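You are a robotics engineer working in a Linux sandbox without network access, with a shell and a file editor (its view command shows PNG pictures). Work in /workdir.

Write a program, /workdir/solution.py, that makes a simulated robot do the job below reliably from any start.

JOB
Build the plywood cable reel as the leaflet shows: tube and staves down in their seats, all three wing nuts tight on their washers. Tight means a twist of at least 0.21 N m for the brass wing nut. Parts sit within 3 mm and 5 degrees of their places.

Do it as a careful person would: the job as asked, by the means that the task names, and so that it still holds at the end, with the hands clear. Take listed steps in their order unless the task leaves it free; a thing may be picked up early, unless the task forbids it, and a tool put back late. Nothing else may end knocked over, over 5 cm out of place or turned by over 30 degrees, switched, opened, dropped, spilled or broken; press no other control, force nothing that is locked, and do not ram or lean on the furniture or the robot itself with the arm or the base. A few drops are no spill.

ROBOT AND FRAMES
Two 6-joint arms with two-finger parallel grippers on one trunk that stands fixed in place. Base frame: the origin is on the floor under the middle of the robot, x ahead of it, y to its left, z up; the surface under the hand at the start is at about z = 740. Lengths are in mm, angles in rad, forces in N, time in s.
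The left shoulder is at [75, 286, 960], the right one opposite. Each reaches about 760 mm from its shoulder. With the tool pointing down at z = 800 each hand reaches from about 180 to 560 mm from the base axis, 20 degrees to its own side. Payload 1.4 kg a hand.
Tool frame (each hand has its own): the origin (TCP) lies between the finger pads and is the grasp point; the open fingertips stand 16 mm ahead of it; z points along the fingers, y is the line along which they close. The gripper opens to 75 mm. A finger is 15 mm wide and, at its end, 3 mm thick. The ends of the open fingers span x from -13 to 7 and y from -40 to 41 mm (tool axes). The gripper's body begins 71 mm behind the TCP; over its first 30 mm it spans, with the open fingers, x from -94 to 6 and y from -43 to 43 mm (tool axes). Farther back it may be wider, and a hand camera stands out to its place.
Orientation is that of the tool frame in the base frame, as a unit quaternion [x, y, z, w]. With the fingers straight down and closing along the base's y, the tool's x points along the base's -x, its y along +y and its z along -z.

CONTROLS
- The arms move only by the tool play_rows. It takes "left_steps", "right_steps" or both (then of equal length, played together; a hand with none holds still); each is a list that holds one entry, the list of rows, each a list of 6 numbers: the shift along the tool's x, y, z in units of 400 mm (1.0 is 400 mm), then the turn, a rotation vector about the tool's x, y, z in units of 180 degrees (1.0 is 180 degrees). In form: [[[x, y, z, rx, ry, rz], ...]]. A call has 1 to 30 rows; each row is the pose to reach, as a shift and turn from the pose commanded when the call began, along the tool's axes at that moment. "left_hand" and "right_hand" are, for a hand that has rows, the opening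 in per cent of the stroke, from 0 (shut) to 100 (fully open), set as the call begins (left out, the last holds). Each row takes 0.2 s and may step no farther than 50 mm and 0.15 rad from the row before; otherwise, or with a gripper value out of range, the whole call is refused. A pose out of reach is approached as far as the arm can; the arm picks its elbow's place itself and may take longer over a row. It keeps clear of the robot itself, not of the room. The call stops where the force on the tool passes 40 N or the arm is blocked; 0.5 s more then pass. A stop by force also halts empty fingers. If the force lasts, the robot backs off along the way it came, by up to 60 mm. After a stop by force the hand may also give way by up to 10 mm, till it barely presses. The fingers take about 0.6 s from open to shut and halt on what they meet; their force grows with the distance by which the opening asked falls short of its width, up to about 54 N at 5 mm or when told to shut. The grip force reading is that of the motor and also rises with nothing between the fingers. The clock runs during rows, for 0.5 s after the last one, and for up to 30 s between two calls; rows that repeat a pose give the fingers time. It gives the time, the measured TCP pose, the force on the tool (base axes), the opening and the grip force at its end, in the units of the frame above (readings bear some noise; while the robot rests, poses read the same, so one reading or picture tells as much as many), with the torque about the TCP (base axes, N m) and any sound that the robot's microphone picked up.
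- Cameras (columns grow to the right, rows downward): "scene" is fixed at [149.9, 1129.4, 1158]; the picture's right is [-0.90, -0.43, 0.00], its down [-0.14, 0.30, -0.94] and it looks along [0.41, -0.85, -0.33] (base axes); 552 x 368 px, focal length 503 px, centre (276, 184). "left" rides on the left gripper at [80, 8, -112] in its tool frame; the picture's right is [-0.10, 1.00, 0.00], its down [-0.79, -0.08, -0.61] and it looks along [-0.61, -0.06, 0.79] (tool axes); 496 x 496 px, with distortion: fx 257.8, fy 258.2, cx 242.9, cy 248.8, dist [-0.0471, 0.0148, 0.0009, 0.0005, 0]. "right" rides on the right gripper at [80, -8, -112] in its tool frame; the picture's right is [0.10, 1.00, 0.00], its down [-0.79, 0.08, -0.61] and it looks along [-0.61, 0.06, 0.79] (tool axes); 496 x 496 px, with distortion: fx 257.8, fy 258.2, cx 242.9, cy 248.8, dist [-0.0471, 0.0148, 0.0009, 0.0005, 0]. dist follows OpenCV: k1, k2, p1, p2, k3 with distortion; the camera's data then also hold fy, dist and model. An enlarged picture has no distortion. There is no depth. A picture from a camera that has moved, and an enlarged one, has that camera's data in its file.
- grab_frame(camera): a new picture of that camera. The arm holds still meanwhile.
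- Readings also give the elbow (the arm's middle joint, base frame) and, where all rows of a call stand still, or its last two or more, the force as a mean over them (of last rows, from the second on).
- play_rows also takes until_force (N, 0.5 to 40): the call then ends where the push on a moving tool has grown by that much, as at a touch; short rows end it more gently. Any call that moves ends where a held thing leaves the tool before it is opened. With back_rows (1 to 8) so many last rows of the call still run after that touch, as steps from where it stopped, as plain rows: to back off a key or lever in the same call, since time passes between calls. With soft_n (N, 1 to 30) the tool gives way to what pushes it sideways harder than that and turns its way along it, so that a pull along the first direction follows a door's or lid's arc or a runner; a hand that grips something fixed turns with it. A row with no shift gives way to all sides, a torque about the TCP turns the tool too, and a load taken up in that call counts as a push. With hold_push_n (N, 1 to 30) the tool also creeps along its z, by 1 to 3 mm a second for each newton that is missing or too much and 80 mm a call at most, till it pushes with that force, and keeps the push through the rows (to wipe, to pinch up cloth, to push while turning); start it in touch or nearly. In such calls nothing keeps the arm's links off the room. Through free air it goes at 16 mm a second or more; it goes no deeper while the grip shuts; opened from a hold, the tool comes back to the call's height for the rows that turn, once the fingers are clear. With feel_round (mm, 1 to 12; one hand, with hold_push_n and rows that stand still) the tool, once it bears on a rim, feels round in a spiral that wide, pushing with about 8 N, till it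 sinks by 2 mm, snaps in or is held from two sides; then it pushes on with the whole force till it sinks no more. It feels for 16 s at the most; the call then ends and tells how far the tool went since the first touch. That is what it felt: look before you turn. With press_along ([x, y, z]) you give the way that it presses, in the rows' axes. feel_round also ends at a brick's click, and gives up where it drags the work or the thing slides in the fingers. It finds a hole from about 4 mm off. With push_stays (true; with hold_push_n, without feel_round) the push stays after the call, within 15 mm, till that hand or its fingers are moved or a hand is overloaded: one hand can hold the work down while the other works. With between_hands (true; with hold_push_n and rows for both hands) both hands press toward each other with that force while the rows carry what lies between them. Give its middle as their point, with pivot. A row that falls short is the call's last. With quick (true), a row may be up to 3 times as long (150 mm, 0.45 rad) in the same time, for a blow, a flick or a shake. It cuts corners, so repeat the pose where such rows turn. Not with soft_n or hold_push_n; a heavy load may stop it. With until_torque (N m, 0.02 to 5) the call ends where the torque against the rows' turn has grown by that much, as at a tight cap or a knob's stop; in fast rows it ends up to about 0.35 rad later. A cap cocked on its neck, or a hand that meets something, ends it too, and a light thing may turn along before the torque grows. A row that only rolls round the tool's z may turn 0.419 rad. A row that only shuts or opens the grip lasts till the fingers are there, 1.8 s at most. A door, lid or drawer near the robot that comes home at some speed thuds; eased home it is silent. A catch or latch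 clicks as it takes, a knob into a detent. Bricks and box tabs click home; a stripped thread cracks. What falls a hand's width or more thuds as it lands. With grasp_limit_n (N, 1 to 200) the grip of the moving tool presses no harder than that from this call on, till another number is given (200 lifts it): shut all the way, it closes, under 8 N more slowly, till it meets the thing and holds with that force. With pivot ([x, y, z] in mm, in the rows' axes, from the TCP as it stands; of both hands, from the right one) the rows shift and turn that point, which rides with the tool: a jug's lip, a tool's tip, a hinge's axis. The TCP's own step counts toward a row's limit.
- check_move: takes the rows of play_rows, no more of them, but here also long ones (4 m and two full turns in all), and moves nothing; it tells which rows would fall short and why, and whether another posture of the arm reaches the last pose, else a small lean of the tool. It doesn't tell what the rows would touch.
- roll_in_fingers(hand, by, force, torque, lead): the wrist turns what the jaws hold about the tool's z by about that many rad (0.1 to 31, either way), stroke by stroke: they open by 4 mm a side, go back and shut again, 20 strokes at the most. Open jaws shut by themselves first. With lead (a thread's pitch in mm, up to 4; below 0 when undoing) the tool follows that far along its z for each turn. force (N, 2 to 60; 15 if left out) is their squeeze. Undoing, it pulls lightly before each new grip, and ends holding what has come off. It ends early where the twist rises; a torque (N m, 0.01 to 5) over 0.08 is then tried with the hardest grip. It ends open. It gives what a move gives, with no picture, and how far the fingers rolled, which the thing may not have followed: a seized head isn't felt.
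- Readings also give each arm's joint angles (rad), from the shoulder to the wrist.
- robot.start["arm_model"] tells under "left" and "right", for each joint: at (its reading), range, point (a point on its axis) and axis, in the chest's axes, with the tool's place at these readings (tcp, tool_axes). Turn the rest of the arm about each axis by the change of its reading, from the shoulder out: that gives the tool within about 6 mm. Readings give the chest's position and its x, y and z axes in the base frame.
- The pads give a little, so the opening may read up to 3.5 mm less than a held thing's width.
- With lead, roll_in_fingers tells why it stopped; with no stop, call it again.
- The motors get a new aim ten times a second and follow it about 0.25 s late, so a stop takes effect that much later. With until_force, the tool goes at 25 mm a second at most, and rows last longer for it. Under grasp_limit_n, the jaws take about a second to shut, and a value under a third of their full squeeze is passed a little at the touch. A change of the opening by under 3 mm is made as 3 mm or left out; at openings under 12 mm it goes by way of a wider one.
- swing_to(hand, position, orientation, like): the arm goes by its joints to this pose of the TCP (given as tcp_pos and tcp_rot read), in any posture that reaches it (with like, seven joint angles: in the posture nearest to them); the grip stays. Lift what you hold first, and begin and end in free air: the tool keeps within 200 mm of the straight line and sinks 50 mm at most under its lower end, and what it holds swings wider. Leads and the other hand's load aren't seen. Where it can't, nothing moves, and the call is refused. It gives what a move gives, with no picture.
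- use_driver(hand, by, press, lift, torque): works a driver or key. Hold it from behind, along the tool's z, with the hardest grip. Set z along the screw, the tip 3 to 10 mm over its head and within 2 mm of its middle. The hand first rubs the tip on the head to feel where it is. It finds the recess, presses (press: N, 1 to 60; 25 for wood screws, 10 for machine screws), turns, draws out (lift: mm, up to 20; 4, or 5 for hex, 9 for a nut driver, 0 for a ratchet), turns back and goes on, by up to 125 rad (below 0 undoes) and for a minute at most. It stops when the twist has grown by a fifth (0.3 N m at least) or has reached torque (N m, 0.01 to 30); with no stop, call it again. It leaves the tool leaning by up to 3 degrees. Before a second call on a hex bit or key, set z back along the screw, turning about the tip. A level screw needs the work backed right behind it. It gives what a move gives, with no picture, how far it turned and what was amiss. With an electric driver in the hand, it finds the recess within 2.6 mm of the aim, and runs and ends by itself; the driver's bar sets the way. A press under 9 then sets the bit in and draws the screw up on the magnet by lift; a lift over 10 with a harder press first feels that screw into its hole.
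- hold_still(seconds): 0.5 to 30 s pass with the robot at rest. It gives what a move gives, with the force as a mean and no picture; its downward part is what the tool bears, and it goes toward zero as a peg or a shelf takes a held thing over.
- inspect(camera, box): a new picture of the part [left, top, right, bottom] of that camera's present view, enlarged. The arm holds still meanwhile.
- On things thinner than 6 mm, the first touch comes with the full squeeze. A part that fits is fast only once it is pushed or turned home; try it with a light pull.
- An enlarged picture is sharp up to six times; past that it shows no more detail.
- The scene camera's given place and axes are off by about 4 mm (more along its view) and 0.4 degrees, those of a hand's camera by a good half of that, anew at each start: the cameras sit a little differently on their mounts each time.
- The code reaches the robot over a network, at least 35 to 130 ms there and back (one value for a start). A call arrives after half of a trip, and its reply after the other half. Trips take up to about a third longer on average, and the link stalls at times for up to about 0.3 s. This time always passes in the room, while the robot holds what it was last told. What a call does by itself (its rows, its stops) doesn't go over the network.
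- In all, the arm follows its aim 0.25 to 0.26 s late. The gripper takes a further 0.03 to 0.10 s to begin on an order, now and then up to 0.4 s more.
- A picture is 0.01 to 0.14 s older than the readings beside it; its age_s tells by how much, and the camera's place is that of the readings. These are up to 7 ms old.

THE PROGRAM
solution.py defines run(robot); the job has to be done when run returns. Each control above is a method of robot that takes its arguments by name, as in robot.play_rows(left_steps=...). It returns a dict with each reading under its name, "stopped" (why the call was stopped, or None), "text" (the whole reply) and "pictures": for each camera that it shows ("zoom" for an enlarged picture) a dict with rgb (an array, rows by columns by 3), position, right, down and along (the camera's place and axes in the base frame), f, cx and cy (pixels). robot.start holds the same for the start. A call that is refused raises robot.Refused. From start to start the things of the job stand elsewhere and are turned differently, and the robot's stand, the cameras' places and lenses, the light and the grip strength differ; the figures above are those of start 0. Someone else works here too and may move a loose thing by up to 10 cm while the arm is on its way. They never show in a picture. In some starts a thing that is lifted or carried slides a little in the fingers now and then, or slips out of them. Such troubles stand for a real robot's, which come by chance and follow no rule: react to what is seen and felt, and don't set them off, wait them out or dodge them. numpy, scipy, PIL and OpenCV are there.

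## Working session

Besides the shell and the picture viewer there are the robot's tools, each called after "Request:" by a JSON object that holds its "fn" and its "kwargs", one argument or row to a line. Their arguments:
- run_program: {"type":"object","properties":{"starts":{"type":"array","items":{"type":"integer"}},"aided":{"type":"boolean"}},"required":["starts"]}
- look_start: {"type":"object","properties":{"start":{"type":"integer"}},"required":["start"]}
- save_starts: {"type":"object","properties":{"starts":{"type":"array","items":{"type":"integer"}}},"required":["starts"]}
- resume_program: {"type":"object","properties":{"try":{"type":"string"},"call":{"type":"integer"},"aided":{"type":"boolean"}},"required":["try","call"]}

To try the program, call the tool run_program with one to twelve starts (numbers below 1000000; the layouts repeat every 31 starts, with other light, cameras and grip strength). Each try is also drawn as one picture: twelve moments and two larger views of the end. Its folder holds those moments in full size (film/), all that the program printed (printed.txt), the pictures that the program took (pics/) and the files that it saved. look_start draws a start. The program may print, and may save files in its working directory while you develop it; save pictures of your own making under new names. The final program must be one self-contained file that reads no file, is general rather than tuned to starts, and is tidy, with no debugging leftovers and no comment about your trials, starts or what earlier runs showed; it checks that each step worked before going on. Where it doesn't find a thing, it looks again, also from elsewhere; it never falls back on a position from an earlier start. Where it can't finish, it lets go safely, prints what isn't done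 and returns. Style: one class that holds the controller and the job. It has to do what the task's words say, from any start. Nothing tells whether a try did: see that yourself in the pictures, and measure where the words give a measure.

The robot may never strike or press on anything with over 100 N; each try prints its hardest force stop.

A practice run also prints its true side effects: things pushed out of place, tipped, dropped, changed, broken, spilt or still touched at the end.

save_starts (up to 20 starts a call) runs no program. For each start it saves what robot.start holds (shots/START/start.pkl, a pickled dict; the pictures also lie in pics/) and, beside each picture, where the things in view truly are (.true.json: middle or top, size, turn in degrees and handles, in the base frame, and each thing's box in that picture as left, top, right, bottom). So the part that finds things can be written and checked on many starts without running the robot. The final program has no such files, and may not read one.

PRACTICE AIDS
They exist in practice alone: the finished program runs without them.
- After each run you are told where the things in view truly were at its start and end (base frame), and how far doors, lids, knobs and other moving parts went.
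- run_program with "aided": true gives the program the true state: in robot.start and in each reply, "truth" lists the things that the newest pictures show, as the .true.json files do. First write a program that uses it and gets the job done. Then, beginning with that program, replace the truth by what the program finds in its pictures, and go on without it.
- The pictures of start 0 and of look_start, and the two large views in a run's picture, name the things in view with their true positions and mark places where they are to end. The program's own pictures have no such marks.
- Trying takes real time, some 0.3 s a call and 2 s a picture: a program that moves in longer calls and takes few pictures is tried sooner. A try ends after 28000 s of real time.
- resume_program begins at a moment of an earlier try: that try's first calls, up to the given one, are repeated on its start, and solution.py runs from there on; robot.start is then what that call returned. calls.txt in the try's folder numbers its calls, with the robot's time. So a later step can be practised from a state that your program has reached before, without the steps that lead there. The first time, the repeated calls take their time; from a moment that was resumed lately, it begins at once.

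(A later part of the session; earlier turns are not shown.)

```bash
cd /workdir; cat src/d_estimate.py src/e_look.py
```

```text
# ---------------------------------------------------------------- the controller and the job

class Trouble(Exception):
    """A step did not work."""


# A joint truly stands at its reading plus six terms: offset, flex under weight, gain, backlash against the motor,
# backlash against weight, and a rest that changes as the arm moves.
JOINT_ERROR_SPREAD = np.array([[30, 30, 35, 40, 40, 60], [0.1, 3, 4, 6, 6, 6], [10] * 6, [2, 1.5, 1.5, 1.5, 1.5, 1.5],
                               [0.1, 3, 2, 2, 2, 2], [1.0, 1.0, 1.2, 1.5, 1.5, 1.5]]) / 1000
MIDDLE_JOINTS = np.array([0, 0.4, 0.2, 0.7, 0, 0])
# Per joint, the lead of the command: bias, friction, friction per N m of weight, share of the load's pull.
LAG_GUESS = np.array([[0, 0.005, 0, 1], [-0.004, 0.003, 0.0021, 0.9], [-0.004, 0.008, 0.0015, 0.9],
                      [0, 0.009, 0.008, 0.9], [0, 0.008, 0, 1], [0, 0.010, 0, 1]])
LAG_SPREAD = np.array([[0.003, 0.002, 0.0003, 0.25]] * 6)
PLAY = 0.002
PULSE_GAIN = np.array([0.4, 0.55, 0.6, 0.4, 0.35, 0.4])
PULSE_NOISE = np.array([0.0012, 0.0025, 0.0025, 0.0008, 0.0008, 0.0008])
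JOINT_SETS = np.array([[number >> j & 1 for j in range(6)] for number in range(1, 64)], float)
PICTURE_NOISE = np.array([0.1, 0.1, 0.1, 0.001, 0.001, 0.001])
# Heading, radius, height, lean and roll of the tool.
SURVEY_STATIONS = {
    "left": [(-0.75, 300, 1000, 0.1, 0.2), (-0.6, 420, 1020, 0.42, -0.2), (-0.25, 350, 1020, 0.25, 0.0),
             (0.0, 430, 1010, 0.45, 0.25), (0.5, 360, 1020, 0.3, -0.3), (0.1, 260, 1000, 0.05, 0.0)],
    "right": [(0.0, 260, 1000, 0.05, 0.0), (-0.1, 430, 1010, 0.45, -0.25), (0.25, 350, 1020, 0.25, 0.0),
              (0.4, 430, 1010, 0.45, 0.2), (0.85, 420, 1020, 0.45, 0.0), (0.7, 300, 1000, 0.1, -0.2)]}
MAP_STEP = 4.0
MAP_AXES = np.arange(150, 830, MAP_STEP), np.arange(-620, 860, MAP_STEP)
OTHER = {"left": "right", "right": "left"}
JOINT_LEVERS = np.array([400, 400, 350, 240, 200, 120])
PARK_HEADINGS = np.array([0.6, 0.9, 0.3, 1.15])
PLATFORM_FRONT = 125.0
TRUNK_CORNER = np.array([86.0, 95.0])
# The front and top of the space round the platform that the robot's own guard keeps the arms out of.
GUARD_CORNER = np.array([174.0, 858.0])
REST_HEIGHT = 25.0
TRANSIT_GAP = 25.0
HOVER = 50.0
POISE = 6.0
SWEEP = 160.0
FARTHEST_ROD = 420.0
REGRASP_COST = 8.0
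FULL_GRIP, NUT_GRIP = 200, 30
# A nut's thread, its height over the rod's tip when it meets the washer, and the twist (N m) for each rad beyond that.
PITCH = 1.0
NUT_HOME = -11.0
NUT_STIFFNESS = 0.5
TIGHT = 0.41
WING_CLEARANCE = 41.0
# Per kind: the height of the seat over the reel, how far above it the part first meets its guide, how closely it has to
# be aimed there (level, tilt, yaw), and the way in (outward, upward), which ends where the part is let go.
SEATINGS = {kind: SimpleNamespace(height=height, guide=guide, aim=aim, entry=entry)
            for kind, height, guide, aim, entry in [
                ("tube", -GROOVE, GROOVE, (0.5, 0.025, 1.0), [(0, 45), (0, 22), (0, 0)]),
                ("stave", -GROOVE, GROOVE, (0.5, 0.025, 0.01), [(25, 35), (0, 22), (0, 0)]),
                ("top", 132, 27, (0.6, 0.015, 0.012), [(0, 60), (0, 43), (0, 0)]),
                ("hub", 132, 15, (0.5, 0.02, 0.012), [(0, 48), (0, 30), (0, 0)]),
                ("washer", 134, 13, (0.7, 0.1, 1.0), [(0, 45), (0, 28), (0, RIB)]),
                ("nut", 136, 11, (0.7, 0.03, 0.1), [(0, 42), (0, 25), (0, 2)])]}
PARTS = ["reel", "top", "stave 0", "stave 1", "stave 2", "hub", "tube", "washer 0", "washer 1", "washer 2", "nut 0", "nut 1",
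         "nut 2"]
KINDS = {"reel": reel_shape, "top": top_shape, "stave": stave_shape, "hub": hub_shape, "tube": tube_shape,
         "washer": washer_shape, "board": board_shape, "ribs": ribs_shape, "nut": nut_shape, "rod": rod_shape,
         "flange": flange_shape}


def map_cells(places):
    return tuple(np.clip(np.rint((places[..., i] - axis[0]) / MAP_STEP).astype(int), 0, len(axis) - 1)
                 for i, axis in enumerate(MAP_AXES))


def strain(q):
    """The cost of coming near the end of a joint, or near the straight elbow, where small moves can't be controlled."""
    return 4 * np.clip(1 - joint_slack(q) / 0.3, 0, 1) ** 2 + 40 * np.fmax(-0.62 - q[..., 2], 0) ** 2


class ReelBuilder:
    """Keeps one joint estimate of the arms' errors and the things' poses, and builds the reel with it."""

    def __init__(self, robot):
        self.robot = robot
        self.rng = np.random.default_rng(0)
        self.shapes = {kind: make() for kind, make in KINDS.items()}
        self.covariance = np.zeros((0, 0))
        self.nodes, self.things, self.arms, self.lenses, self.whites = {}, {}, {}, {}, {}
        self.kept, self.stationed = None, False
        self.inland = np.ones([len(axis) for axis in MAP_AXES])
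        for hand, side in SIDE.items():
            self.anchor(hand + " base", None, shift(60, 300 * side, 960), [5, 5, 4, 0.01, 0.014, 0.005])
            q, base = self.joint_reading(robot.start, hand), shift(60, 300 * side, 960)
            mount = invert(base @ arm_frames(q)[6]) @ stated_pose(robot.start["pictures"][hand])
            self.anchor(hand + " camera", hand, mount, [1.5, 1.5, 1.5, 0.003, 0.003, 0.003])
            self.arms[hand] = SimpleNamespace(
                base=base, mount=mount, pictures=1, q=q, command=q, way=np.zeros(6), extra=np.zeros((6, 2)), held=None, way_out=[], clear=75,
                opening=robot.start[hand + "_opening"], errors=np.zeros((6, 6)), at=self.extend(36),
                lag=LAG_GUESS.copy(), lag_spread=np.array([np.diag(row ** 2) for row in LAG_SPREAD]))
            self.covariance[self.arms[hand].at, self.arms[hand].at] = np.diag(JOINT_ERROR_SPREAD.ravel() ** 2)
        self.anchor("scene camera", None, stated_pose(robot.start["pictures"]["scene"]), [3, 3, 6, 0.005, 0.005, 0.005])
        for camera, picture in robot.start["pictures"].items():
            self.lenses[camera] = make_view(camera, picture)

    # ------------------------------------------------------------ the estimate

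    def extend(self, count):
        self.covariance = np.pad(self.covariance, (0, count))
        return slice(len(self.covariance) - count, len(self.covariance))

    def anchor(self, name, parent, pose, spread):
        """Starts the estimate of a pose over its parent afresh; spread is a covariance or six deviations."""
        at = self.nodes[name].at if name in self.nodes else self.extend(6)
        self.nodes[name] = SimpleNamespace(parent=parent, pose=pose, at=at)
        self.covariance[at] = self.covariance[:, at] = 0
        self.covariance[at, at] = spread if np.ndim(spread) == 2 else np.diag(np.square(spread))

    def loosen(self, name, spread):
        at = self.nodes[name].at
        self.covariance[at, at] += spread

    def error_terms(self, hand, q):
        arm = self.arms[hand]
        torque = sum(weight_torques(q, *self.load(hand)))
        return np.stack(np.broadcast_arrays(1.0, torque, q - MIDDLE_JOINTS, arm.way, np.tanh(torque / 0.05), 1.0), -2)

    def true_joints(self, hand, q):
        return q + (self.error_terms(hand, q) * self.arms[hand].errors).sum(-2)

    def load(self, hand):
        """The mass in the hand, and its place in the tool's frame."""
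        name = self.arms[hand].held
        if name is None:
            return 0.0, np.zeros(3)
        return self.things[name].shape.mass, spot(self.nodes[name].pose, self.things[name].shape.centre)

    def linearised(self, name):
        """The pose of a hand, camera or thing in the room, and how its twist follows the estimate's errors."""
        if name is None:
            return EYE, np.zeros((6, len(self.covariance)))
        if name in SIDE:
            arm = self.arms[name]
            terms = self.error_terms(name, arm.q)
            q = arm.q + (terms * arm.errors).sum(0)
            parent, own, at = name + " base", arm_frames(q)[6], arm.at
            effect = (arm_screws(q)[:, None] * terms).reshape(6, 36)
        else:
            node = self.nodes[name]
            parent, own, at, effect = node.parent, node.pose, node.at, np.eye(6)
        pose, slope = self.linearised(parent)
        slope = adjoint(invert(own)) @ slope
        slope[:, at] += effect
        return pose @ own, slope

    def pose(self, name):
        if name is None:
            return EYE
        if name in SIDE:
            return self.nodes[name + " base"].pose @ arm_frames(self.true_joints(name, self.arms[name].q))[6]
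        return self.pose(self.nodes[name].parent) @ self.nodes[name].pose

    def centre(self, name):
        return spot(self.pose(name), self.things[name].shape.centre)

    def relative(self, name, frame):
        (pose, slope), (frame_pose, frame_slope) = self.linearised(name), self.linearised(frame)
        pose = invert(frame_pose) @ pose
        return pose, slope - adjoint(invert(pose)) @ frame_slope

    def reparent(self, name, parent):
        """Lets the thing ride with another parent from now on."""
        pose, slope = self.relative(name, parent)
        node = self.nodes[name]
        node.parent, node.pose = parent, pose
        self.covariance[node.at] = slope @ self.covariance
        self.covariance[:, node.at] = self.covariance @ slope.T

    def absorb(self, name, frame, measured, information):
        """Corrects the estimate by a measured pose of a thing in a frame."""
        noise = np.diag(PICTURE_NOISE ** 2)
        information = information @ np.linalg.inv(np.eye(6) + noise @ information)
        applied = np.zeros(len(self.covariance))
        for _ in range(3):
            pose, slope = self.relative(name, frame)
            lever = self.covariance @ slope.T
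            gain = lever @ np.linalg.solve(np.eye(6) + information @ slope @ lever, information)
            step = gain @ (untwist(invert(pose) @ measured) + slope @ applied) - applied
            applied += step
            for node in self.nodes.values():
                node.pose = node.pose @ twist(step[node.at])
            for arm in self.arms.values():
                arm.errors += step[arm.at].reshape(6, 6)
        self.covariance -= gain @ lever.T
        self.covariance = (self.covariance + self.covariance.T) / 2

    def set_joints(self, hand, q):
        """Notes new joint readings; the farther a joint has turned, the less is known of its unexplained error."""
        arm = self.arms[hand]
        moved = np.abs(q - arm.q)
        keep = np.exp(-(moved + 0.3 * moved.max()) / 0.4 - 0.03 * np.minimum(moved / 0.003, 1))
        at = np.arange(arm.at.stop - 6, arm.at.stop)
        self.covariance[at] *= keep[:, None]
        self.covariance[:, at] *= keep
        self.covariance[at, at] += (1 - keep ** 2) * JOINT_ERROR_SPREAD[5] ** 2
        arm.errors[5] *= keep
        arm.q = q

    @staticmethod
    def joint_reading(reply, hand):
        side = SIDE[hand]
        q = (np.delete(reply[hand + "_joint angles"], 2) - np.array([0, 0, PI / 2, 0, PI / 2, 0])) * [-side, 1, 1, 1, side, -side]
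        tool = shift(60, 300 * side, 960) @ arm_frames(q)[6]
        slope = tool[:3, :3] @ arm_screws(q)[:3]
        return q + slope.T @ np.linalg.solve(slope @ slope.T + 350.0 ** 2 * np.eye(3) / 4, reply[hand + "_tcp_pos"] - tool[:3, 3])

    # ------------------------------------------------------------ looking

    def shoot(self, camera, points=None):
        """Takes a picture; with points of the room, an enlarged one of just these."""
        if points is None:
            picture = self.robot.grab_frame(camera=camera)["pictures"][camera]
        else:
            lens = self.lenses[camera]
            pixels = np.clip(project(lens, carry(invert(self.pose(camera + " camera")), points)), 0, lens.size)
            low, high = pixels.min(0) - 12, pixels.max(0) + 12
            half = lens.size / 2 * np.clip(((high - low) / lens.size).max(), 1 / 5, 1)
            middle = np.clip((low + high) / 2, half, lens.size - half)
            frame = [int(x) for x in (*(middle - half), *(middle + half))]
            picture = self.robot.inspect(camera=camera, box=frame)["pictures"]["zoom"]
        view = make_view(camera, picture)
        if camera in SIDE:
            arm, stated = self.arms[camera], invert(self.arms[camera].base) @ stated_pose(picture)
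            arm.pictures += 1
            arm.mount = arm.mount @ twist(untwist(invert(arm_frames(arm.q)[6] @ arm.mount) @ stated) / arm.pictures)
            self.note_joints(camera, arm_joints(stated @ invert(arm.mount)))
        view.joints = {hand: (arm.q, arm.way.copy()) for hand, arm in self.arms.items()}
        self.orient(view)
        view.hidden = self.robot_mask(view)
        if points is None:
            self.whites[camera] = self.table_colour(view)
        view.white = self.whites[camera]
        return view

    def orient(self, view):
        view.pose, slope = self.linearised(view.camera + " camera")
        view.up, view.spread = view.pose[2, :3], slope @ self.covariance @ slope.T

    def revisit(self, views):
        """Yields earlier pictures, each with the estimate set to the posture in which it was taken."""
        present = {hand: (arm.q, arm.way) for hand, arm in self.arms.items()}

        def assume(joints):
            for hand, (q, way) in joints.items():
                self.set_joints(hand, q)
                self.arms[hand].way = way.copy()

        try:
            for view in views:
                assume(view.joints)
                self.orient(view)
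                yield view
        finally:
            assume(present)

    def robot_mask(self, view):
        mask = np.zeros(view.size[::-1], np.uint8)
        for hand, arm in self.arms.items():
            tool = invert(view.pose) @ self.pose(hand)
            for piece in gripper_pieces(arm.opening):
                corners = carry(tool, piece)
                if corners[:, 2].max() > 10:
                    cv2.fillConvexPoly(mask, cv2.convexHull(np.clip(project(view, corners), -3e4, 3e4).astype(np.int32)), 1)
            if hand != view.camera:
                balls = self.arm_balls(hand, arm.q[None], arm.opening)[0]
                balls = balls[balls[:, 3] > 8.9]
                for place, radius in zip(carry(invert(view.pose), balls[:, :3]), balls[:, 3]):
                    if place[2] > radius:
                        cv2.circle(mask, project(view, place).astype(int).tolist(), int(radius * view.f / place[2]), 1, -1)
        grow = 2 * int(np.clip(view.f / (90 if view.camera in SIDE else 500), 3, 16)) + 1
        return cv2.dilate(mask, np.ones((grow, grow), np.uint8)) > 0

    def table_colour(self, view):
        """The colour of the bare table, which the camera's cast and brightness are judged by."""
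        x, y = np.meshgrid(np.arange(320, 760, 10.0), np.arange(-450, 700, 10.0))
        row, column, shown = pixel_at(view, project(view, carry(invert(view.pose), np.c_[x.ravel(), y.ravel(), np.full(x.size, TABLE)])))
        if shown.sum() < 50:
            return self.whites.get(view.camera, np.median(view.smooth, axis=(0, 1)))
< truncated lines 285-350 >
...      """How far a thing may have gone from its estimate unnoticed: in the fingers, in its seat, or lying loose."""
        thing, pose = self.things[name], self.pose(name)
        if self.nodes[name].parent in SIDE:
            return self.finger_spread(name, 3, 1, 0.04, 0.12)
        if thing.kind == "rod":
            return None
        if thing.seat is not None:
            return self.room_spread(name, pose, 0.6, 0.5, 0.005, 0.8 if thing.kind == "nut" else 0.01)
        if thing.kind == "nut":
            return self.room_spread(name, pose, 5, 1, 0.12, 0.4)
        featureless = thing.shape.period == 0 and looks_round(thing.shape, pose)
        return self.room_spread(name, pose, 5, 0.3, 0.004, 0.002 if featureless else 8 / thing.shape.radius)

    def surroundings(self, name):
        outline = carry(self.pose(name), self.things[name].shape.outline)
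        return np.vstack([outline + step for step in 12 * np.r_[np.eye(3), -np.eye(3)]])

    def look(self, camera, names, points=None):
        """Observes things in a picture of some points, by default of the first thing. Gives what was seen of each."""
        view = self.shoot(camera, self.surroundings(names[0]) if points is None else points)
        return {name: self.observe(view, name, self.slack(name) if camera in SIDE else None) for name in names}

    def note_fit(self, view, name, fit):
        pass

    def room_spread(self, name, pose, level, height, tilt, yaw):
        """The covariance of a thing at a pose whose centre may be off by these deviations in the room's axes."""
        shape = self.shapes[kind_of(name)]
        A = adjoint(invert(pose) @ shift(*spot(pose, shape.centre)))
        return A @ np.diag(np.square([level, level, height, tilt, tilt, yaw])) @ A.T

    def finger_spread(self, name, slide, across, cant, pivot):
        """The covariance of a held thing that may have moved along and across the pads, and turned between them."""
        pose, shape = self.nodes[name].pose, self.things[name].shape
        small = shape.radius < 30
        A = adjoint(invert(pose) @ shift(*spot(pose, shape.centre) * small))
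        return A @ np.diag(np.square([slide, across, slide, cant, pivot * (1 + small), cant])) @ A.T

    def register(self, name, pose, spread, parent=None):
        kind = kind_of(name)
        thing = self.things.setdefault(name, SimpleNamespace(
            kind=kind, shape=self.shapes[kind], hand="left", failed=[], balks=[], absent=[]))
        thing.lost, thing.seat, thing.checked = False, None, False
        self.anchor(name, parent, pose, spread)

    # ------------------------------------------------------------ finding things

    def others(self, name):
        return [other for other, thing in self.things.items() if other != name and not thing.lost]

    def explained(self, view, name, floor):
        """The pixels that other known things cover, as far as they stand out over a floor."""
        mask = np.zeros(view.size[::-1], np.uint8)
        for other in self.others(name):
            shape = self.things[other].shape
            if shape.colour is not None:
                for part in shape.parts:
                    places = carry(self.pose(other), part)
                    corners = carry(invert(view.pose), places)
                    if corners[:, 2].min() > 10 and (floor < TABLE + 50 or places[:, 2].max() > floor + 5):
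                        cv2.fillConvexPoly(mask, cv2.convexHull(np.rint(project(view, corners)).astype(np.int32)), 1)
        return cv2.dilate(mask, np.ones((5, 5), np.uint8)) > 0

    def plausible(self, name, pose):
        """Whether a thing at a pose would be over the table, not in mid-air, and neither inside another nor the same as one."""
        shape = self.shapes[kind_of(name)]
        inside, outline = carry(pose, shape.inside), carry(pose, shape.outline)
        borne = kind_of(name) == "flange" or outline[:, 2].min() < TABLE + REST_HEIGHT + 12
        for other in self.others(name):
            distance, frame = self.things[other].shape.distance, invert(self.pose(other))
            if (np.mean(distance(carry(frame, inside + 3 * UP * (shape.radius < 30))) < 0.5) > 0.25
                    or kind_of(other) == kind_of(name) and norm(self.centre(other) - inside.mean(0)) < 0.65 * min(shape.radius, 20)):
                return False
            borne = borne or distance(carry(frame, outline)).min() < 6
        return borne and self.inland[map_cells(inside.mean(0))] > 0

    def vote(self, views, name, points, colour, doubt, floor=TABLE):
        """The share of the pictures that show a colour at points of the room; one where they are covered counts as doubt."""
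        votes, voters = np.zeros(points.size // 3, np.float32), np.full(points.size // 3, 0.3, np.float32)
        for view in views:
            row, column, shown = pixel_at(view, project(view, carry(invert(view.pose), points.reshape(-1, 3))))
            covered = self.explained(view, name, floor)[row, column]
            votes += shown * ~covered * colour_maps(view)[colour, row, column]
            voters += shown * np.where(covered, doubt, 1.0)
        return (votes / voters).reshape(points.shape[:-1])

    def likely_places(self, views, name, rest, floor, near=None, reach=np.inf):
        """Poses on a level surface at which the pictures agree on the colour and outline of a thing, best first."""
        shape = self.shapes[kind_of(name)]
        xs, ys = MAP_AXES
        if near is not None:
            xs, ys = (axis[np.abs(axis - middle) < reach + shape.radius] for axis, middle in zip((xs, ys), near))
        if min(len(xs), len(ys)) < 3:
            return []
        grid = np.stack(np.meshgrid(xs, ys, indexing="ij"), -1)
        inside, around = (carry(rest, points) for points in (shape.inside, shape.around))
        heights = np.unique(np.round(inside[:, 2] / 30), return_inverse=True)[1]
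        levels = np.array([inside[heights == i, 2].mean() for i in range(heights.max() + 1)])
        around = around[np.abs(around[:, 2, None] - levels).min(1) < 6]
        points = np.array([np.dstack([grid, np.full(grid.shape[:2], floor + level)]) for level in levels])
        layers, size = self.vote(views, name, points, shape.colour, 0.3, floor) ** 1.5, int(shape.radius / 4) + 6
        yaws = np.arange(0, 2 * PI, PI / 12) if shape.radius > 30 and not looks_round(shape, rest) else np.zeros(1)
        scores = np.zeros((len(yaws),) + grid.shape[:2])
        for i, yaw in enumerate(yaws):
            kernels = np.zeros((len(levels), 2 * size + 1, 2 * size + 1), np.float32)
            for points, weight in ((inside, 1.0), (around, -0.6)):
                cells = np.rint(carry(turn("z", yaw), points)[:, :2] / 4).astype(int) + size
                np.add.at(kernels, (np.abs(points[:, 2, None] - levels).argmin(1), *cells.T), weight / max(1, len(points)))
            scores[i] = sum(cv2.filter2D(a, -1, k, borderType=cv2.BORDER_REPLICATE) for a, k in zip(layers, kernels))
        best = ndimage.gaussian_filter(scores.max(0), 0.7) * (self.inland[map_cells(grid)] > 0)
        if floor > TABLE + 50 and kind_of(name) != "flange":
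            best *= norm(grid - self.centre("reel")[:2]) < 140
        peaks = np.argwhere((best == ndimage.maximum_filter(best, max(5, int(shape.radius / 10)))) & (best > 0.03))
        if not len(peaks):
            return []
        peaks = peaks[np.argsort(-best[tuple(peaks.T)])[:40]]
        poses = np.array([shift(*grid[i, j], floor) @ turn("z", yaws[scores[:, i, j].argmax()]) @ rest for i, j in peaks])
        fits, shares = np.array([match(view, shape, shape.edges[::3], invert(view.pose) @ poses, 2 + shape.radius / 20)
                                 for view in views]).transpose(1, 0, 2)
        merits = best[tuple(peaks.T)] * ((fits * shares).sum(0) / (shares.sum(0) + 0.5)) ** 2
        return [pose for pose in poses[np.argsort(-merits)] if self.plausible(name, pose)]

    def best_views(self, views, name, pose, count):
        """The pictures that show most of a thing at a pose."""
        shape = self.shapes[kind_of(name)]
        merits = []
        for view in views:
            seen = invert(view.pose) @ pose
            share = len(self.visible_edges(view, name, shape, seen)) / max(1, facing(shape.edges, invert(seen)[:3, 3]).sum())
            steep = 0.4 + abs(unit(view.pose[:3, 3] - pose[:3, 3])[2])
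            merits.append(share ** 2 * steep * view.f / norm(spot(seen, shape.centre)) * (share > 0.25))
        return [views[i] for i in np.argsort(merits)[::-1][:count] if merits[i] > 0.1 * max(merits)]

    def try_place(self, views, name, pose, level, height, tilt):
        """Fits a thing of unknown turn near a pose to the pictures that show it best. Gives the quality and the pose."""
        shape = self.shapes[kind_of(name)]
        views = self.best_views(views, name, pose, 3)
        round_about = looks_round(shape, pose)
        yaw = 0.002 if round_about else 0.3 if shape.radius > 30 else 1.8
        sample = shape.edges[self.rng.permutation(len(shape.edges))[:300]]
        best = 0.0, pose

        def spread(view, pose, *deviations):
            A = adjoint(invert(pose) @ view.pose)
            return self.room_spread(name, pose, *deviations) + A @ view.spread @ A.T

        for first in views[:2]:
            seen = invert(first.pose) @ pose
            finest = max(0.5, 1.5 * norm(seen[:3, 3]) / first.f)

            def score(twists, tolerance):
                value, share = match(first, shape, sample, seen @ twist(twists), tolerance)
                return value * np.minimum(1, 3 * share)

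            seen = seen @ twist(anneal(score, shape, spread(first, pose, level, height, tilt, yaw), finest, self.rng, 300)[0])
            if round_about and shape.period:
                turned = seen @ turn("z", np.arange(0, shape.period, 0.025))
                seen = turned[match(first, shape, shape.edges, turned, 1.5 * finest)[0].argmax()]
            found, qualities = first.pose @ seen, []
            for view in sorted(views, key=lambda view: view is not first):
                fit = self.measure(view, name, shape, invert(view.pose) @ found,
                                   spread(view, found, 2.5, max(1.5, height / 2), max(0.015, tilt / 3), 0.04))
                qualities.append(fit.quality * (0.5 if sliver(view, fit, 0.25 * (shape.radius < 30)) else 1) if fit else 0.0)
                if view is first and fit:
                    found = view.pose @ fit.pose
            quality = float(np.mean(qualities) + np.median(qualities)) / 2 * (1 if len(views) > 1 else 0.78)
            best = max(best, (quality, found), key=lambda result: result[0])
            if best[0] > 0.75:
                break
        return best

    def floor_under(self, name, place):
        """The height of the known surface next below a place."""
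        heights = np.arange(TABLE, place[2] + 4, 0.5)
        points = np.c_[np.tile(place[:2], (len(heights), 1)), heights]
        solid = np.zeros(len(heights), bool)
        for other in self.others(name):
            if self.things[other].kind in ("board", "reel", "top", "hub") or other == "ribs" and kind_of(name) == "washer":
                solid |= self.things[other].shape.distance(carry(invert(self.pose(other)), points)) < 0.3
        return heights[solid].max(initial=TABLE)

    def find(self, views, name, stances, near=None, reach=np.inf, least=0.55):
        """Searches the pictures for a thing in each of some stances (rest, height of the floor, looseness of its tilt)."""
        shape = self.shapes[kind_of(name)]
        best, absent = SimpleNamespace(quality=0.0), self.things[name].absent if name in self.things else []
        for rest, floor, tilt in stances:
            height = 1.0 + min(60 * tilt, shape.radius / 8)
            for guess in self.likely_places(views, name, rest, floor, near, reach)[:4]:
                quality, pose = self.try_place(views, name, guess, 4 + shape.radius / 15, height, tilt)
                quality -= 0.15 * sum(norm(spot(pose, shape.centre) - place) < 15 for place in absent)
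                if quality > best.quality + 0.04 and self.plausible(name, pose):
                    best = SimpleNamespace(quality=quality, pose=pose, rest=rest, floor=floor, tilt=tilt, height=height)
                if best.quality > 0.75:
                    break
            if best.quality > 0.8:
                break
        self.note_find(name, best)
        if best.quality < least:
            return False
        if shape.radius < 30 and "board" in self.things:
            best.floor = self.floor_under(name, np.r_[spot(best.pose, shape.centre)[:2], best.floor + 3])
        pose = best.pose if best.tilt > 0.05 else standing(shape, best.pose, best.rest, best.floor)
        self.register(name, pose, self.room_spread(name, pose, 12, best.height / 2 + 7 * (len(absent) % 2), best.tilt, 0.08))
        for view in self.revisit(self.best_views(views, name, pose, 9)):
            self.observe(view, name)
        for view in self.revisit(views):
            self.orient(view)
        return True

    def note_find(self, name, best):
        pass

    def map_table(self, views):
        """Notes where the table is, and where the top flange's rest may stand on it."""
        cells = np.stack(np.meshgrid(*MAP_AXES, [TABLE], indexing="ij"), -1)[:, :, 0]
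        under = {name: thing.shape.distance(carry(invert(self.pose(name)), cells + (self.centre(name)[2] - TABLE) * UP))
                 for name, thing in self.things.items() if not thing.lost}
        table = (self.vote(views, None, cells, BARE, 0.0) > 0.45) | (np.min(list(under.values()), 0) < 14)
        wood = np.minimum(*(self.vote(views, None, cells + height * UP, WOOD, 0.1) for height in (15, 24))) > 0.4
        wood = ndimage.binary_opening(wood & (under["top"] < 130), iterations=1) | (norm((cells - self.centre("top"))[..., :2]) < 120)
        table = ndimage.binary_opening(ndimage.binary_fill_holes(ndimage.binary_closing(table | wood, iterations=3)), iterations=4)
        self.inland = ndimage.distance_transform_edt(np.pad(table, 1))[1:-1, 1:-1] * MAP_STEP
        self.off_rest, self.off_back = (
            (ndimage.distance_transform_edt(~area) - ndimage.distance_transform_edt(area)) * MAP_STEP
            for area in (wood, ~table & (cells[..., 0] > 620) & (np.abs(cells[..., 1] - 150) < 600)))

    def place_board(self):
        """The washers lie in a row on ribs, on the far half of their board."""
        places = np.array([self.centre(name) for name in self.others(None) if kind_of(name) == "washer"])
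        middle = (places.max(0) + places.min(0)) / 2
        row = places[places[:, 1].argmax()] - places[places[:, 1].argmin()]
        pose = shift(*middle[:2], TABLE) @ turn("z", np.arctan2(-row[0], row[1])) @ shift(-35)
        self.register("board", pose, self.room_spread("board", pose, 1, 0.5, 0.002, 0.01))
        self.register("ribs", EYE, np.full(6, 1e-3), "board")
```

```bash
cd /workdir; sed -n 70,142p src/e_look.py
```

```text
        row, column, shown = pixel_at(view, project(view, carry(invert(view.pose), np.c_[x.ravel(), y.ravel(), np.full(x.size, TABLE)])))
        if shown.sum() < 50:
            return self.whites.get(view.camera, np.median(view.smooth, axis=(0, 1)))
        colours = view.smooth[row[shown], column[shown]]
        grey = colours[np.ptp(colours, axis=1) < 0.3 * colours.max(1)]
        return np.median(grey if len(grey) > 30 else colours, axis=0)

    def visible_edges(self, view, name, shape, pose):
        """The edges of the shape, at a pose in the camera's frame, that nothing known hides."""
        edges = shape.edges[facing(shape.edges, invert(pose)[:3, 3]) & distinct(view, shape.edges, pose)]
        edges = edges[pixel_at(view, project(view, carry(pose, edges[:, 0])))[2]]
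        blockers = [(shape, pose)] + [(self.things[other].shape, invert(view.pose) @ self.pose(other))
                                      for other in self.others(name)]
        for blocker, where in blockers:
            starts = carry(invert(where) @ pose, edges[:, 0] + 0.25 * (edges[:, 2] + edges[:, 3]))
            edges = edges[unblocked(starts, invert(where)[:3, 3], blocker)]
        return edges

    def measure(self, view, name, shape, pose, spread):
        """Fits the shape near a pose in the camera's frame. Gives None where too little of it is in sight."""
        edges = self.visible_edges(view, name, shape, pose)
        if len(edges) < 12:
            return None
        scale = view.f / norm(spot(pose, shape.centre))
        lever = np.c_[np.ones((1, 3)), np.full((1, 3), shape.radius * 0.7)]
        about = adjoint(shift(*-shape.centre))
        doubt = np.sqrt(np.linalg.eigvalsh(lever.T * (about @ spread @ about.T) * lever).max())
        estimate = np.zeros(6)
        if doubt * scale > 2.5 and doubt > 0.7:
            sample = shape.edges if np.trace(spread[3:, 3:]) > 0.2 ** 2 else edges
            sample = sample[self.rng.permutation(len(sample))[:260]]
            estimate = anneal(lambda twists, tolerance: match(view, shape, sample, pose @ twist(twists), tolerance)[0],
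                              shape, spread, max(0.5, 1.5 / scale), self.rng)[0]
            edges = self.visible_edges(view, name, shape, pose @ twist(estimate))
            if len(edges) < 12:
                return SimpleNamespace(quality=0.0, surprise=0.0, count=0, edges=edges, good=np.zeros(len(edges), bool), pose=pose)
        estimate, information, good = fit_edges(view, shape, edges, pose, spread, estimate, np.clip(2 * doubt * scale, 3, 7))
        fitted = pose @ twist(estimate)
        quality = good.mean() * np.clip(0.3 + 1.4 * colour_share(view, shape, fitted, edges), 0, 1)
        return SimpleNamespace(pose=fitted, twist=estimate, information=information, edges=edges, good=good,
                               count=good.sum(), quality=quality, surprise=estimate @ np.linalg.solve(spread, estimate))

    def observe(self, view, name, slack=None):
        """Corrects the estimate by what the picture shows of a thing, allowing for the covariance slack if need be.

        Gives True where the thing is seen, False where it should be and is not, None where it is hidden.
        """
        shape, frame = self.things[name].shape, view.camera + " camera"
        self.orient(view)
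        pose, slope = self.relative(name, frame)
        spread = slope @ self.covariance @ slope.T + np.diag(PICTURE_NOISE ** 2)
        fit, extra = self.measure(view, name, shape, pose, spread), 0.0
        if fit is None:
            return None
        if slack is not None and (fit.quality < 0.8 or fit.surprise > 20) and not sliver(view, fit):
            wider = self.measure(view, name, shape, pose, spread + slack)
            if wider and (wider.quality > fit.quality + 0.08 or fit.surprise > 30):
                fit, extra = wider, slack
        self.note_fit(view, name, fit)
        if fit.quality < 0.5 or fit.surprise > 45:
            return None if len(fit.edges) < 30 else False
        self.loosen(name, extra)
        known = np.linalg.solve(spread + extra, fit.twist)
        measured = fit.pose @ twist(np.linalg.solve(fit.information + 0.02 * np.linalg.inv(spread + extra), known))
        self.absorb(name, frame, measured, fit.information)
        return True

    def slack(self, name):
        """How far a thing may have gone from its estimate unnoticed: in the fingers, in its seat, or lying loose."""
        thing, pose = self.things[name], self.pose(name)
        if self.nodes[name].parent in SIDE:
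            return self.finger_spread(name, 3, 1, 0.04, 0.12)
        if thing.kind == "rod":
```

```bash
cd /workdir; cat src/h_handle.py
```

```text
    # ------------------------------------------------------------ handling

    def touch_down(self, hand, goal, allowed, via=(), clearance=0.0):
        """Lowers the tool onto a pose at which it, or what it holds, meets a surface; it is aimed some clearance higher."""
        above = self.poised(hand, goal, clearance)
        self.glide(hand, [*via, self.poised(hand, above)])
        self.settle(hand, above, allowed, tries=5)
        self.lower(hand, (self.pose(hand) - goal)[2, 3] + 7)

    def withdraw(self, hand):
        """Leaves a tight place by the way that led into it."""
        arm = self.arms[hand]
        way, arm.way_out = arm.way_out, []
        if way and joint_slack(self.solve(hand, np.array(way))).min() > -0.02:
            self.glide(hand, way, free=False)
        elif way:
            self.lower(hand, min(-5, (self.pose(hand) - way[-1])[2, 3]))

    def expect(self, hand, name):
        """Makes sure that a loose thing is about where it is thought to be."""
        if self.look(hand, [name])[name] is False:
            self.things[name].lost = True
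            self.things[name].absent.append(self.centre(name))
            raise Trouble(f"the {name} is not where it was")

    def grasp(self, hand, name, grasp):
        """Shuts the jaws on a thing. Gives False, without touching it, where it turns out to lie otherwise than planned."""
        arm, thing, planned = self.arms[hand], self.things[name], self.lying(name)
        self.travel(hand, self.approach(name, planned, grasp.pose)[0], grasp.opening)
        self.expect(hand, name)
        change = untwist(invert(planned @ grasp.pose) @ self.lying(name) @ grasp.pose)
        if norm(change[:3]) > 12 or norm(change[3:]) > 0.2:
            return False
        hover, near, goal = self.approach(name, self.lying(name), grasp.pose)
        arm.way_out, arm.clear = [near, hover], grasp.opening
        if thing.kind == "top":
            self.glide(hand, [near])
            self.look(hand, [name])
            near, goal = self.approach(name, self.pose(name), grasp.pose)[1:]
            self.glide(hand, [goal], step=4)
            self.settle(hand, goal, (1.5, 1.5, 0.04, 0.04), FINGERTIP * UP)
        elif grasp.floor:
            for via in ([near], [], []):
                self.touch_down(hand, goal, (1.2, None, 0.02, 0.04), via, RIB * (thing.kind == "washer"))
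                if grasp.width is None:
                    break
                self.expect(hand, name)
                goal = self.lying(name) @ grasp.pose
                if abs(spot(invert(self.pose(hand)) @ goal, FINGERTIP * UP)[0]) < 2.3:
                    break
                self.note_step(name, "regrasp", spot(invert(self.pose(hand)) @ goal, FINGERTIP * UP))
        else:
            self.glide(hand, [near, goal])
            self.settle(hand, goal, (1.5, 4, 0.03, 0.04), tries=4)
            self.look(hand, [name])
        self.set_jaws(hand, grasp.shut, NUT_GRIP if thing.kind == "nut" else FULL_GRIP)
        thing.grasp, thing.hand, thing.taken_at = grasp, hand, self.pose(hand)
        if not self.grips_well(hand, grasp):
            self.set_jaws(hand, grasp.opening)
            raise Trouble(f"the jaws missed the {name}")
        return True

    def holds(self, hand, grasp):
        """Whether anything keeps the jaws from where they were sent."""
        return abs(self.arms[hand].opening - grasp.shut) > (3.0 if grasp.shut else 1.0)

    def grips_well(self, hand, grasp):
        return self.holds(hand, grasp) and (grasp.width is None or abs(self.arms[hand].opening - grasp.width) < 5.5)

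    def pick(self, move, name):
        hand, grasp, thing = move.hand, move.grasp, self.things[name]
        thing.failed.append(move.index)
        if self.grasp(hand, name, grasp):
            self.reparent(name, hand)
            self.arms[hand].held = name
            if grasp.width is None or not np.allclose(grasp.pose @ grasp.held, EYE):
                self.anchor(name, hand, grasp.held, self.finger_spread(name, 3, 1, 0.03, 0.1))
            self.loosen(name, self.finger_spread(name, 1.5 if thing.kind == "top" else 0.5, 1.2, 0.025, 0.04))
            self.withdraw(hand)
            self.check_hold(hand)
        thing.failed.pop()

    def check_hold(self, hand):
        """Makes sure that the hand still has its thing, and sees how it sits in the fingers."""
        name = self.arms[hand].held
        grasp = self.things[name].grasp
        if not self.holds(hand, grasp):
            raise Trouble(f"the {name} has left the fingers")
        if not self.grips_well(hand, grasp):
            raise Trouble(f"the {name} has shifted in the fingers")
        if grasp.width is not None and self.look(hand, [name])[name] is False:
            self.loosen(name, 6 * self.slack(name))
            if self.look(hand, [name])[name] is False:
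                print(f"the {name} doesn't look right in the fingers")

    def let_go(self, hand, parent=None):
        """Opens the jaws on a thing that is borne by something else now, and withdraws."""
        arm = self.arms[hand]
        name, grasp = arm.held, invert(self.nodes[arm.held].pose)
        self.reparent(name, parent)
        arm.held = None
        arm.way_out = self.approach(name, self.pose(name), grasp)[1::-1]
        self.release(hand, self.things[name].grasp.opening)
        self.withdraw(hand)

    def put(self, move, name):
        """Sets the held thing down on a free spot."""
        hand, thing = move.hand, self.things[name]
        self.travel(hand, self.approach(name, move.place, invert(self.nodes[name].pose))[0])
        self.check_hold(hand)
        hover, near, goal = self.approach(name, move.place, invert(self.nodes[name].pose))
        self.arms[hand].way_out = [near, hover]
        self.touch_down(hand, goal, (3, None, 0.025, 0.06), [near])
        result = shift(*(self.pose(name) - move.place)[:2, 3]) @ move.result
        self.let_go(hand)
        self.anchor(name, None, result, self.room_spread(name, result, 2, 0.7, 0.01, 2 / thing.shape.radius))
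        thing.lost = thing.grasp.width is None

    def put_back(self, hand):
        """Returns the held thing to where it was picked up."""
        arm = self.arms[hand]
        thing = self.things[arm.held]
        hover, near, goal = (shift(z=height) @ thing.taken_at for height in (HOVER, 0.4 * HOVER, 0))
        self.travel(hand, hover)
        arm.way_out = [near, hover]
        self.touch_down(hand, goal, (3, None, 0.05, 0.1), [near])
        self.let_go(hand)
        thing.lost = True

    def search(self, near):
        """Pictures a place from more and more sides, and then the whole table. Yields the pictures and how far they reach."""
        offsets = {hand: near[:2] - self.nodes[hand + " base"].pose[:2, 3] for hand in SIDE if not self.arms[hand].held}
        hands = sorted(offsets, key=lambda hand: norm(offsets[hand]))
        views = [self.shoot(hand) for hand in SIDE if hand not in hands]
        for hand, side in [(hands[0], 0.2), (hands[0], -0.2), (hands[-1], 0.0)]:
            distance, heading = norm(offsets[hand]), np.arctan2(offsets[hand][1], offsets[hand][0]) + side
            radius = np.clip(distance - 110, 240, 440)
            tool = pointing(polar(radius, heading, 25), heading, (radius - 240) / 450, 2 * side)
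            self.travel(hand, self.nodes[hand + " base"].pose @ tool, 75)
            views.append(self.shoot(hand))
            if side <= 0:
                yield views, 140
        for hand in SIDE:
            self.park(hand)
        yield views + self.survey_pictures(), np.inf

    def locate(self, name, hidden=()):
        """Searches for a thing that is not where it was. Some other things may be left out of account."""
        near = self.centre(name)
        self.things[name].lost = True
        for views, reach in self.search(near):
            for other in hidden:
                self.things[other].lost = True
            found = self.find(views, name, self.stances(name, True), near[:2], reach, 0.65 if reach < np.inf else 0.55)
            for other in hidden:
                self.things[other].lost = False
            if found:
                return
        raise Trouble(f"the {name} is nowhere to be seen")

    def seat_under(self, name):
        """The seat, over the reel, that a part has fallen into, if any."""
        seats, pose, centre = self.seats(name), self.pose(name), self.things[name].shape.centre
        seats = seats[norm(spot(seats, centre) - spot(pose, centre)) < 4]
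        if len(seats) and kind_of(name) != "nut":
            return invert(self.pose("reel")) @ seats[(seats[:, :3, 0] @ pose[:3, 0]).argmax()]
        return None

    def locate_reel(self):
        """Searches for the reel by the flange that shows, and keeps all that is mounted on it in place."""
        shape, before, cover = self.shapes["reel"], self.pose("reel"), self.pose(self.cover())
        self.register("flange", cover, np.ones(6))
        try:
            self.locate("flange", [name for name in self.others(None) if self.rides(name, "reel")])
        finally:
            del self.things["flange"]
        poses = self.pose("flange") @ turn("z", THIRDS) @ invert(cover) @ before
        pose = standing(shape, poses[(poses[:, :2, 0] @ before[:2, 0]).argmax()], shape.rests[0], TABLE)
        self.anchor("reel", None, pose, self.room_spread("reel", pose, 2, 0.5, 0.002, 0.02))
        self.things["reel"].lost = False
        self.stationed = norm((pose - before)[:2, 3]) < 20

    def rides(self, name, carrier):
        return name == carrier or name in self.nodes and self.rides(self.nodes[name].parent, carrier)

    def recover(self):
        """After trouble: notes what has left the fingers, and gets the hands out of tight places."""
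        for hand, arm in self.arms.items():
            if arm.held and not self.holds(hand, self.things[arm.held].grasp):
                name, arm.held = arm.held, None
                self.reparent(name, None)
                self.things[name].lost = True
            try:
                if arm.way_out and not arm.held:
                    self.release(hand, arm.clear)
                self.withdraw(hand)
            except Trouble as trouble:
                print(trouble)

    def bring(self, name, to_seat=True):
        """Brings a part to its seat, or just out of the reel's way, by as many picks and puts as that takes."""
        thing, troubles, balks, aside = self.things[name], 0, 0, False
        for _ in range(30):
            sought = thing.lost
            try:
                if balks > 1 and self.nodes[name].parent in SIDE:
                    balks = 0
                    self.put_back(thing.hand)
                if to_seat and not self.stationed and self.nodes[name].parent not in SIDE:
                    self.station_reel()
                if thing.lost:
                    self.locate(name)
                    thing.seat = self.seat_under(name) if to_seat else None
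                if thing.checked or aside:
                    return
                if thing.seat is not None:
                    (self.tighten if thing.kind == "nut" else self.check_seat)(thing.hand, name)
                    continue
                move = self.next_move(name, self.seats(name) if to_seat else None)
                if self.nodes[name].parent != move.hand:
                    self.pick(move, name)
                elif move.last and to_seat:
                    self.mount(move, name)
                else:
                    self.put(move, name)
                    aside = move.last
            except Trouble as trouble:
                print(trouble)
                troubles += 3 if sought and thing.lost else 1
                self.recover()
                if self.nodes[name].parent in SIDE:
                    thing.balks.append(thing.hand)
                    balks += 1
                if troubles > 8:
                    break
        raise Trouble(f"the {name} could not be brought to its place")

    # ------------------------------------------------------------ mounting

    def cover(self):
        """The flange that shows from above."""
        return "reel" if self.things["top"].seat is None else "top"

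    def sight(self, hand, name, guide, seat, whole=False, aside=False):
        """Observes the held part together with what it is to go onto; aside, from the scene camera too."""
        shape = self.things[name].shape
        foot = shape.outline[shape.outline[:, 2] < shape.low[2] + 25]
        points = np.vstack([carry(self.pose(name), foot), carry(self.pose(guide) @ seat, foot)])
        if whole:
            points = np.vstack([points, carry(self.pose("reel"), self.shapes["reel"].outline)])
        names = [other for other in self.others(name) if self.nodes[other].parent == "reel"
                 and (whole or self.things[other].kind in ("rod", "hub", "top"))]
        names = [self.cover()] + [other for other in names if other != self.cover()] + [name]
        seen = self.look(hand, names, points)
        if seen[name] is False:
            self.check_hold(hand)
        if aside and seen[self.cover()] is not False:
            self.look("scene", names, points)
        return seen

    def aim(self, hand, name, guide, seat, miss):
        """Poises the held part over the point where it meets its guide. Gives the point of the tool that it leads with."""
        seating, shape = SEATINGS[self.things[name].kind], self.things[name].shape
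        level, tilt, yaw = seating.aim
        for count in range(3):
            self.sight(hand, name, guide, seat, aside=count < 2)
            goal = self.pose(guide) @ seat @ shift(*miss[:2], seating.guide) @ turn("z", miss[2]) @ invert(self.nodes[name].pose)
            focus = spot(self.nodes[name].pose, np.r_[shape.centre[:2], shape.low[2]])
            loose = 1 + 0.25 * count
            if not self.settle(hand, goal, (level * loose, None, tilt * loose, yaw * loose), focus, 5):
                break
        return focus

    def height_over(self, name, guide, seat):
        shape = self.things[name].shape
        return (spot(self.pose(name), shape.centre) - spot(self.pose(guide) @ seat, shape.centre))[2]

    def mount(self, move, name):
        """Puts the held part into its seat and lets go of it; a nut is started on its thread."""
        hand, thing, arm = move.hand, self.things[name], self.arms[move.hand]
        seating, guide = SEATINGS[thing.kind], "reel"
        if thing.kind in ("washer", "nut"):
            guide = min((f"rod {k}" for k in range(3)), key=lambda rod: norm((self.pose(rod) - move.place)[:2, 3]))
        seat = invert(self.pose(guide)) @ move.place

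        def entry():
            return [pose @ invert(self.nodes[name].pose) for pose in self.entry(name, self.pose(guide) @ seat)]

        self.travel(hand, entry()[0])
        self.check_hold(hand)
        if self.sight(hand, name, guide, seat, whole=True)[self.cover()] is False:
            self.locate_reel()
            raise Trouble("the reel was not where it had been")
        arm.way_out = entry()[1::-1]
        meeting = self.pose(guide) @ seat @ shift(z=seating.guide) @ invert(self.nodes[name].pose)
        self.glide(hand, [entry()[1], self.poised(hand, meeting)])
        for attempt in range(5):
            focus = self.aim(hand, name, guide, seat, self.rng.normal(size=3) * [0.7, 0.7, 0.008] * (attempt > 1))
            self.lower(hand, self.height_over(name, guide, seat) - seating.guide + (6 if thing.kind == "nut" else 11), focus)
            sunk = seating.guide - self.height_over(name, guide, seat)
            if sunk < 4.5 and thing.kind != "nut":
                self.loosen(name, self.finger_spread(name, 0.3, 0.1, 0.01, 0.02))
                self.sight(hand, name, guide, seat, aside=True)
                self.note_step(name, "touched", sunk)
                sunk = seating.guide - self.height_over(name, guide, seat)
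            self.note_step(name, "lowered", sunk)
            if sunk > 2.5 if thing.kind != "nut" else sunk > 1 and self.start_thread(hand, name, guide, focus):
                break
            self.lower(hand, -POISE - max(0, sunk), focus)
        else:
            raise Trouble(f"the {name} doesn't go in")
        if thing.kind != "nut":
            self.glide(hand, [entry()[-1]], step=3, free=False, press=3 + 9.81 * thing.shape.mass, focus=focus)
            self.note_step(name, "pressed", self.height_over(name, guide, seat))
        thing.seat = invert(self.pose("reel")) @ self.pose(guide) @ seat
        if thing.kind == "nut":
            self.reparent(name, guide)
            arm.held = None
        else:
            self.let_go(hand, "reel")

    def check_seat(self, hand, name):
        """Looks whether a part is down in its seat; if not, it counts as loose again."""
        thing = self.things[name]
        self.anchor(name, "reel", thing.seat, self.room_spread(name, thing.seat, 0.8, 1.5, 0.012, 0.012))
        doubt = self.room_spread(name, self.pose(name), 3, 4, 0.05, 0.04)
        frame = "reel" if name == "top" else self.cover()
        seen = False
        for points in (carry(self.pose(frame), self.things[frame].shape.outline), None):
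            view = self.shoot(hand, self.surroundings(name) if points is None else points)
            for other in self.others(name):
                if other == frame or self.things[other].kind in ("rod", "hub") and self.nodes[other].parent == "reel":
                    self.observe(view, other, self.slack(other))
            seen = self.observe(view, name, doubt) or seen
        moves = carry(self.nodes[name].pose, thing.shape.outline) - carry(thing.seat, thing.shape.outline)
        self.note_step(name, "seated", seen, untwist(invert(thing.seat) @ self.nodes[name].pose) * [1, 1, 1, 57, 57, 57], moves[:, 2].max())
        if not seen or moves[:, 2].max() > 2.5 or norm(moves.mean(0)) > 2.8:
            self.reparent(name, None)
            thing.seat, thing.lost = None, not seen
            raise Trouble(f"the {name} is not down in its seat")
        thing.checked = True

    def note_step(self, *what):
        pass
```

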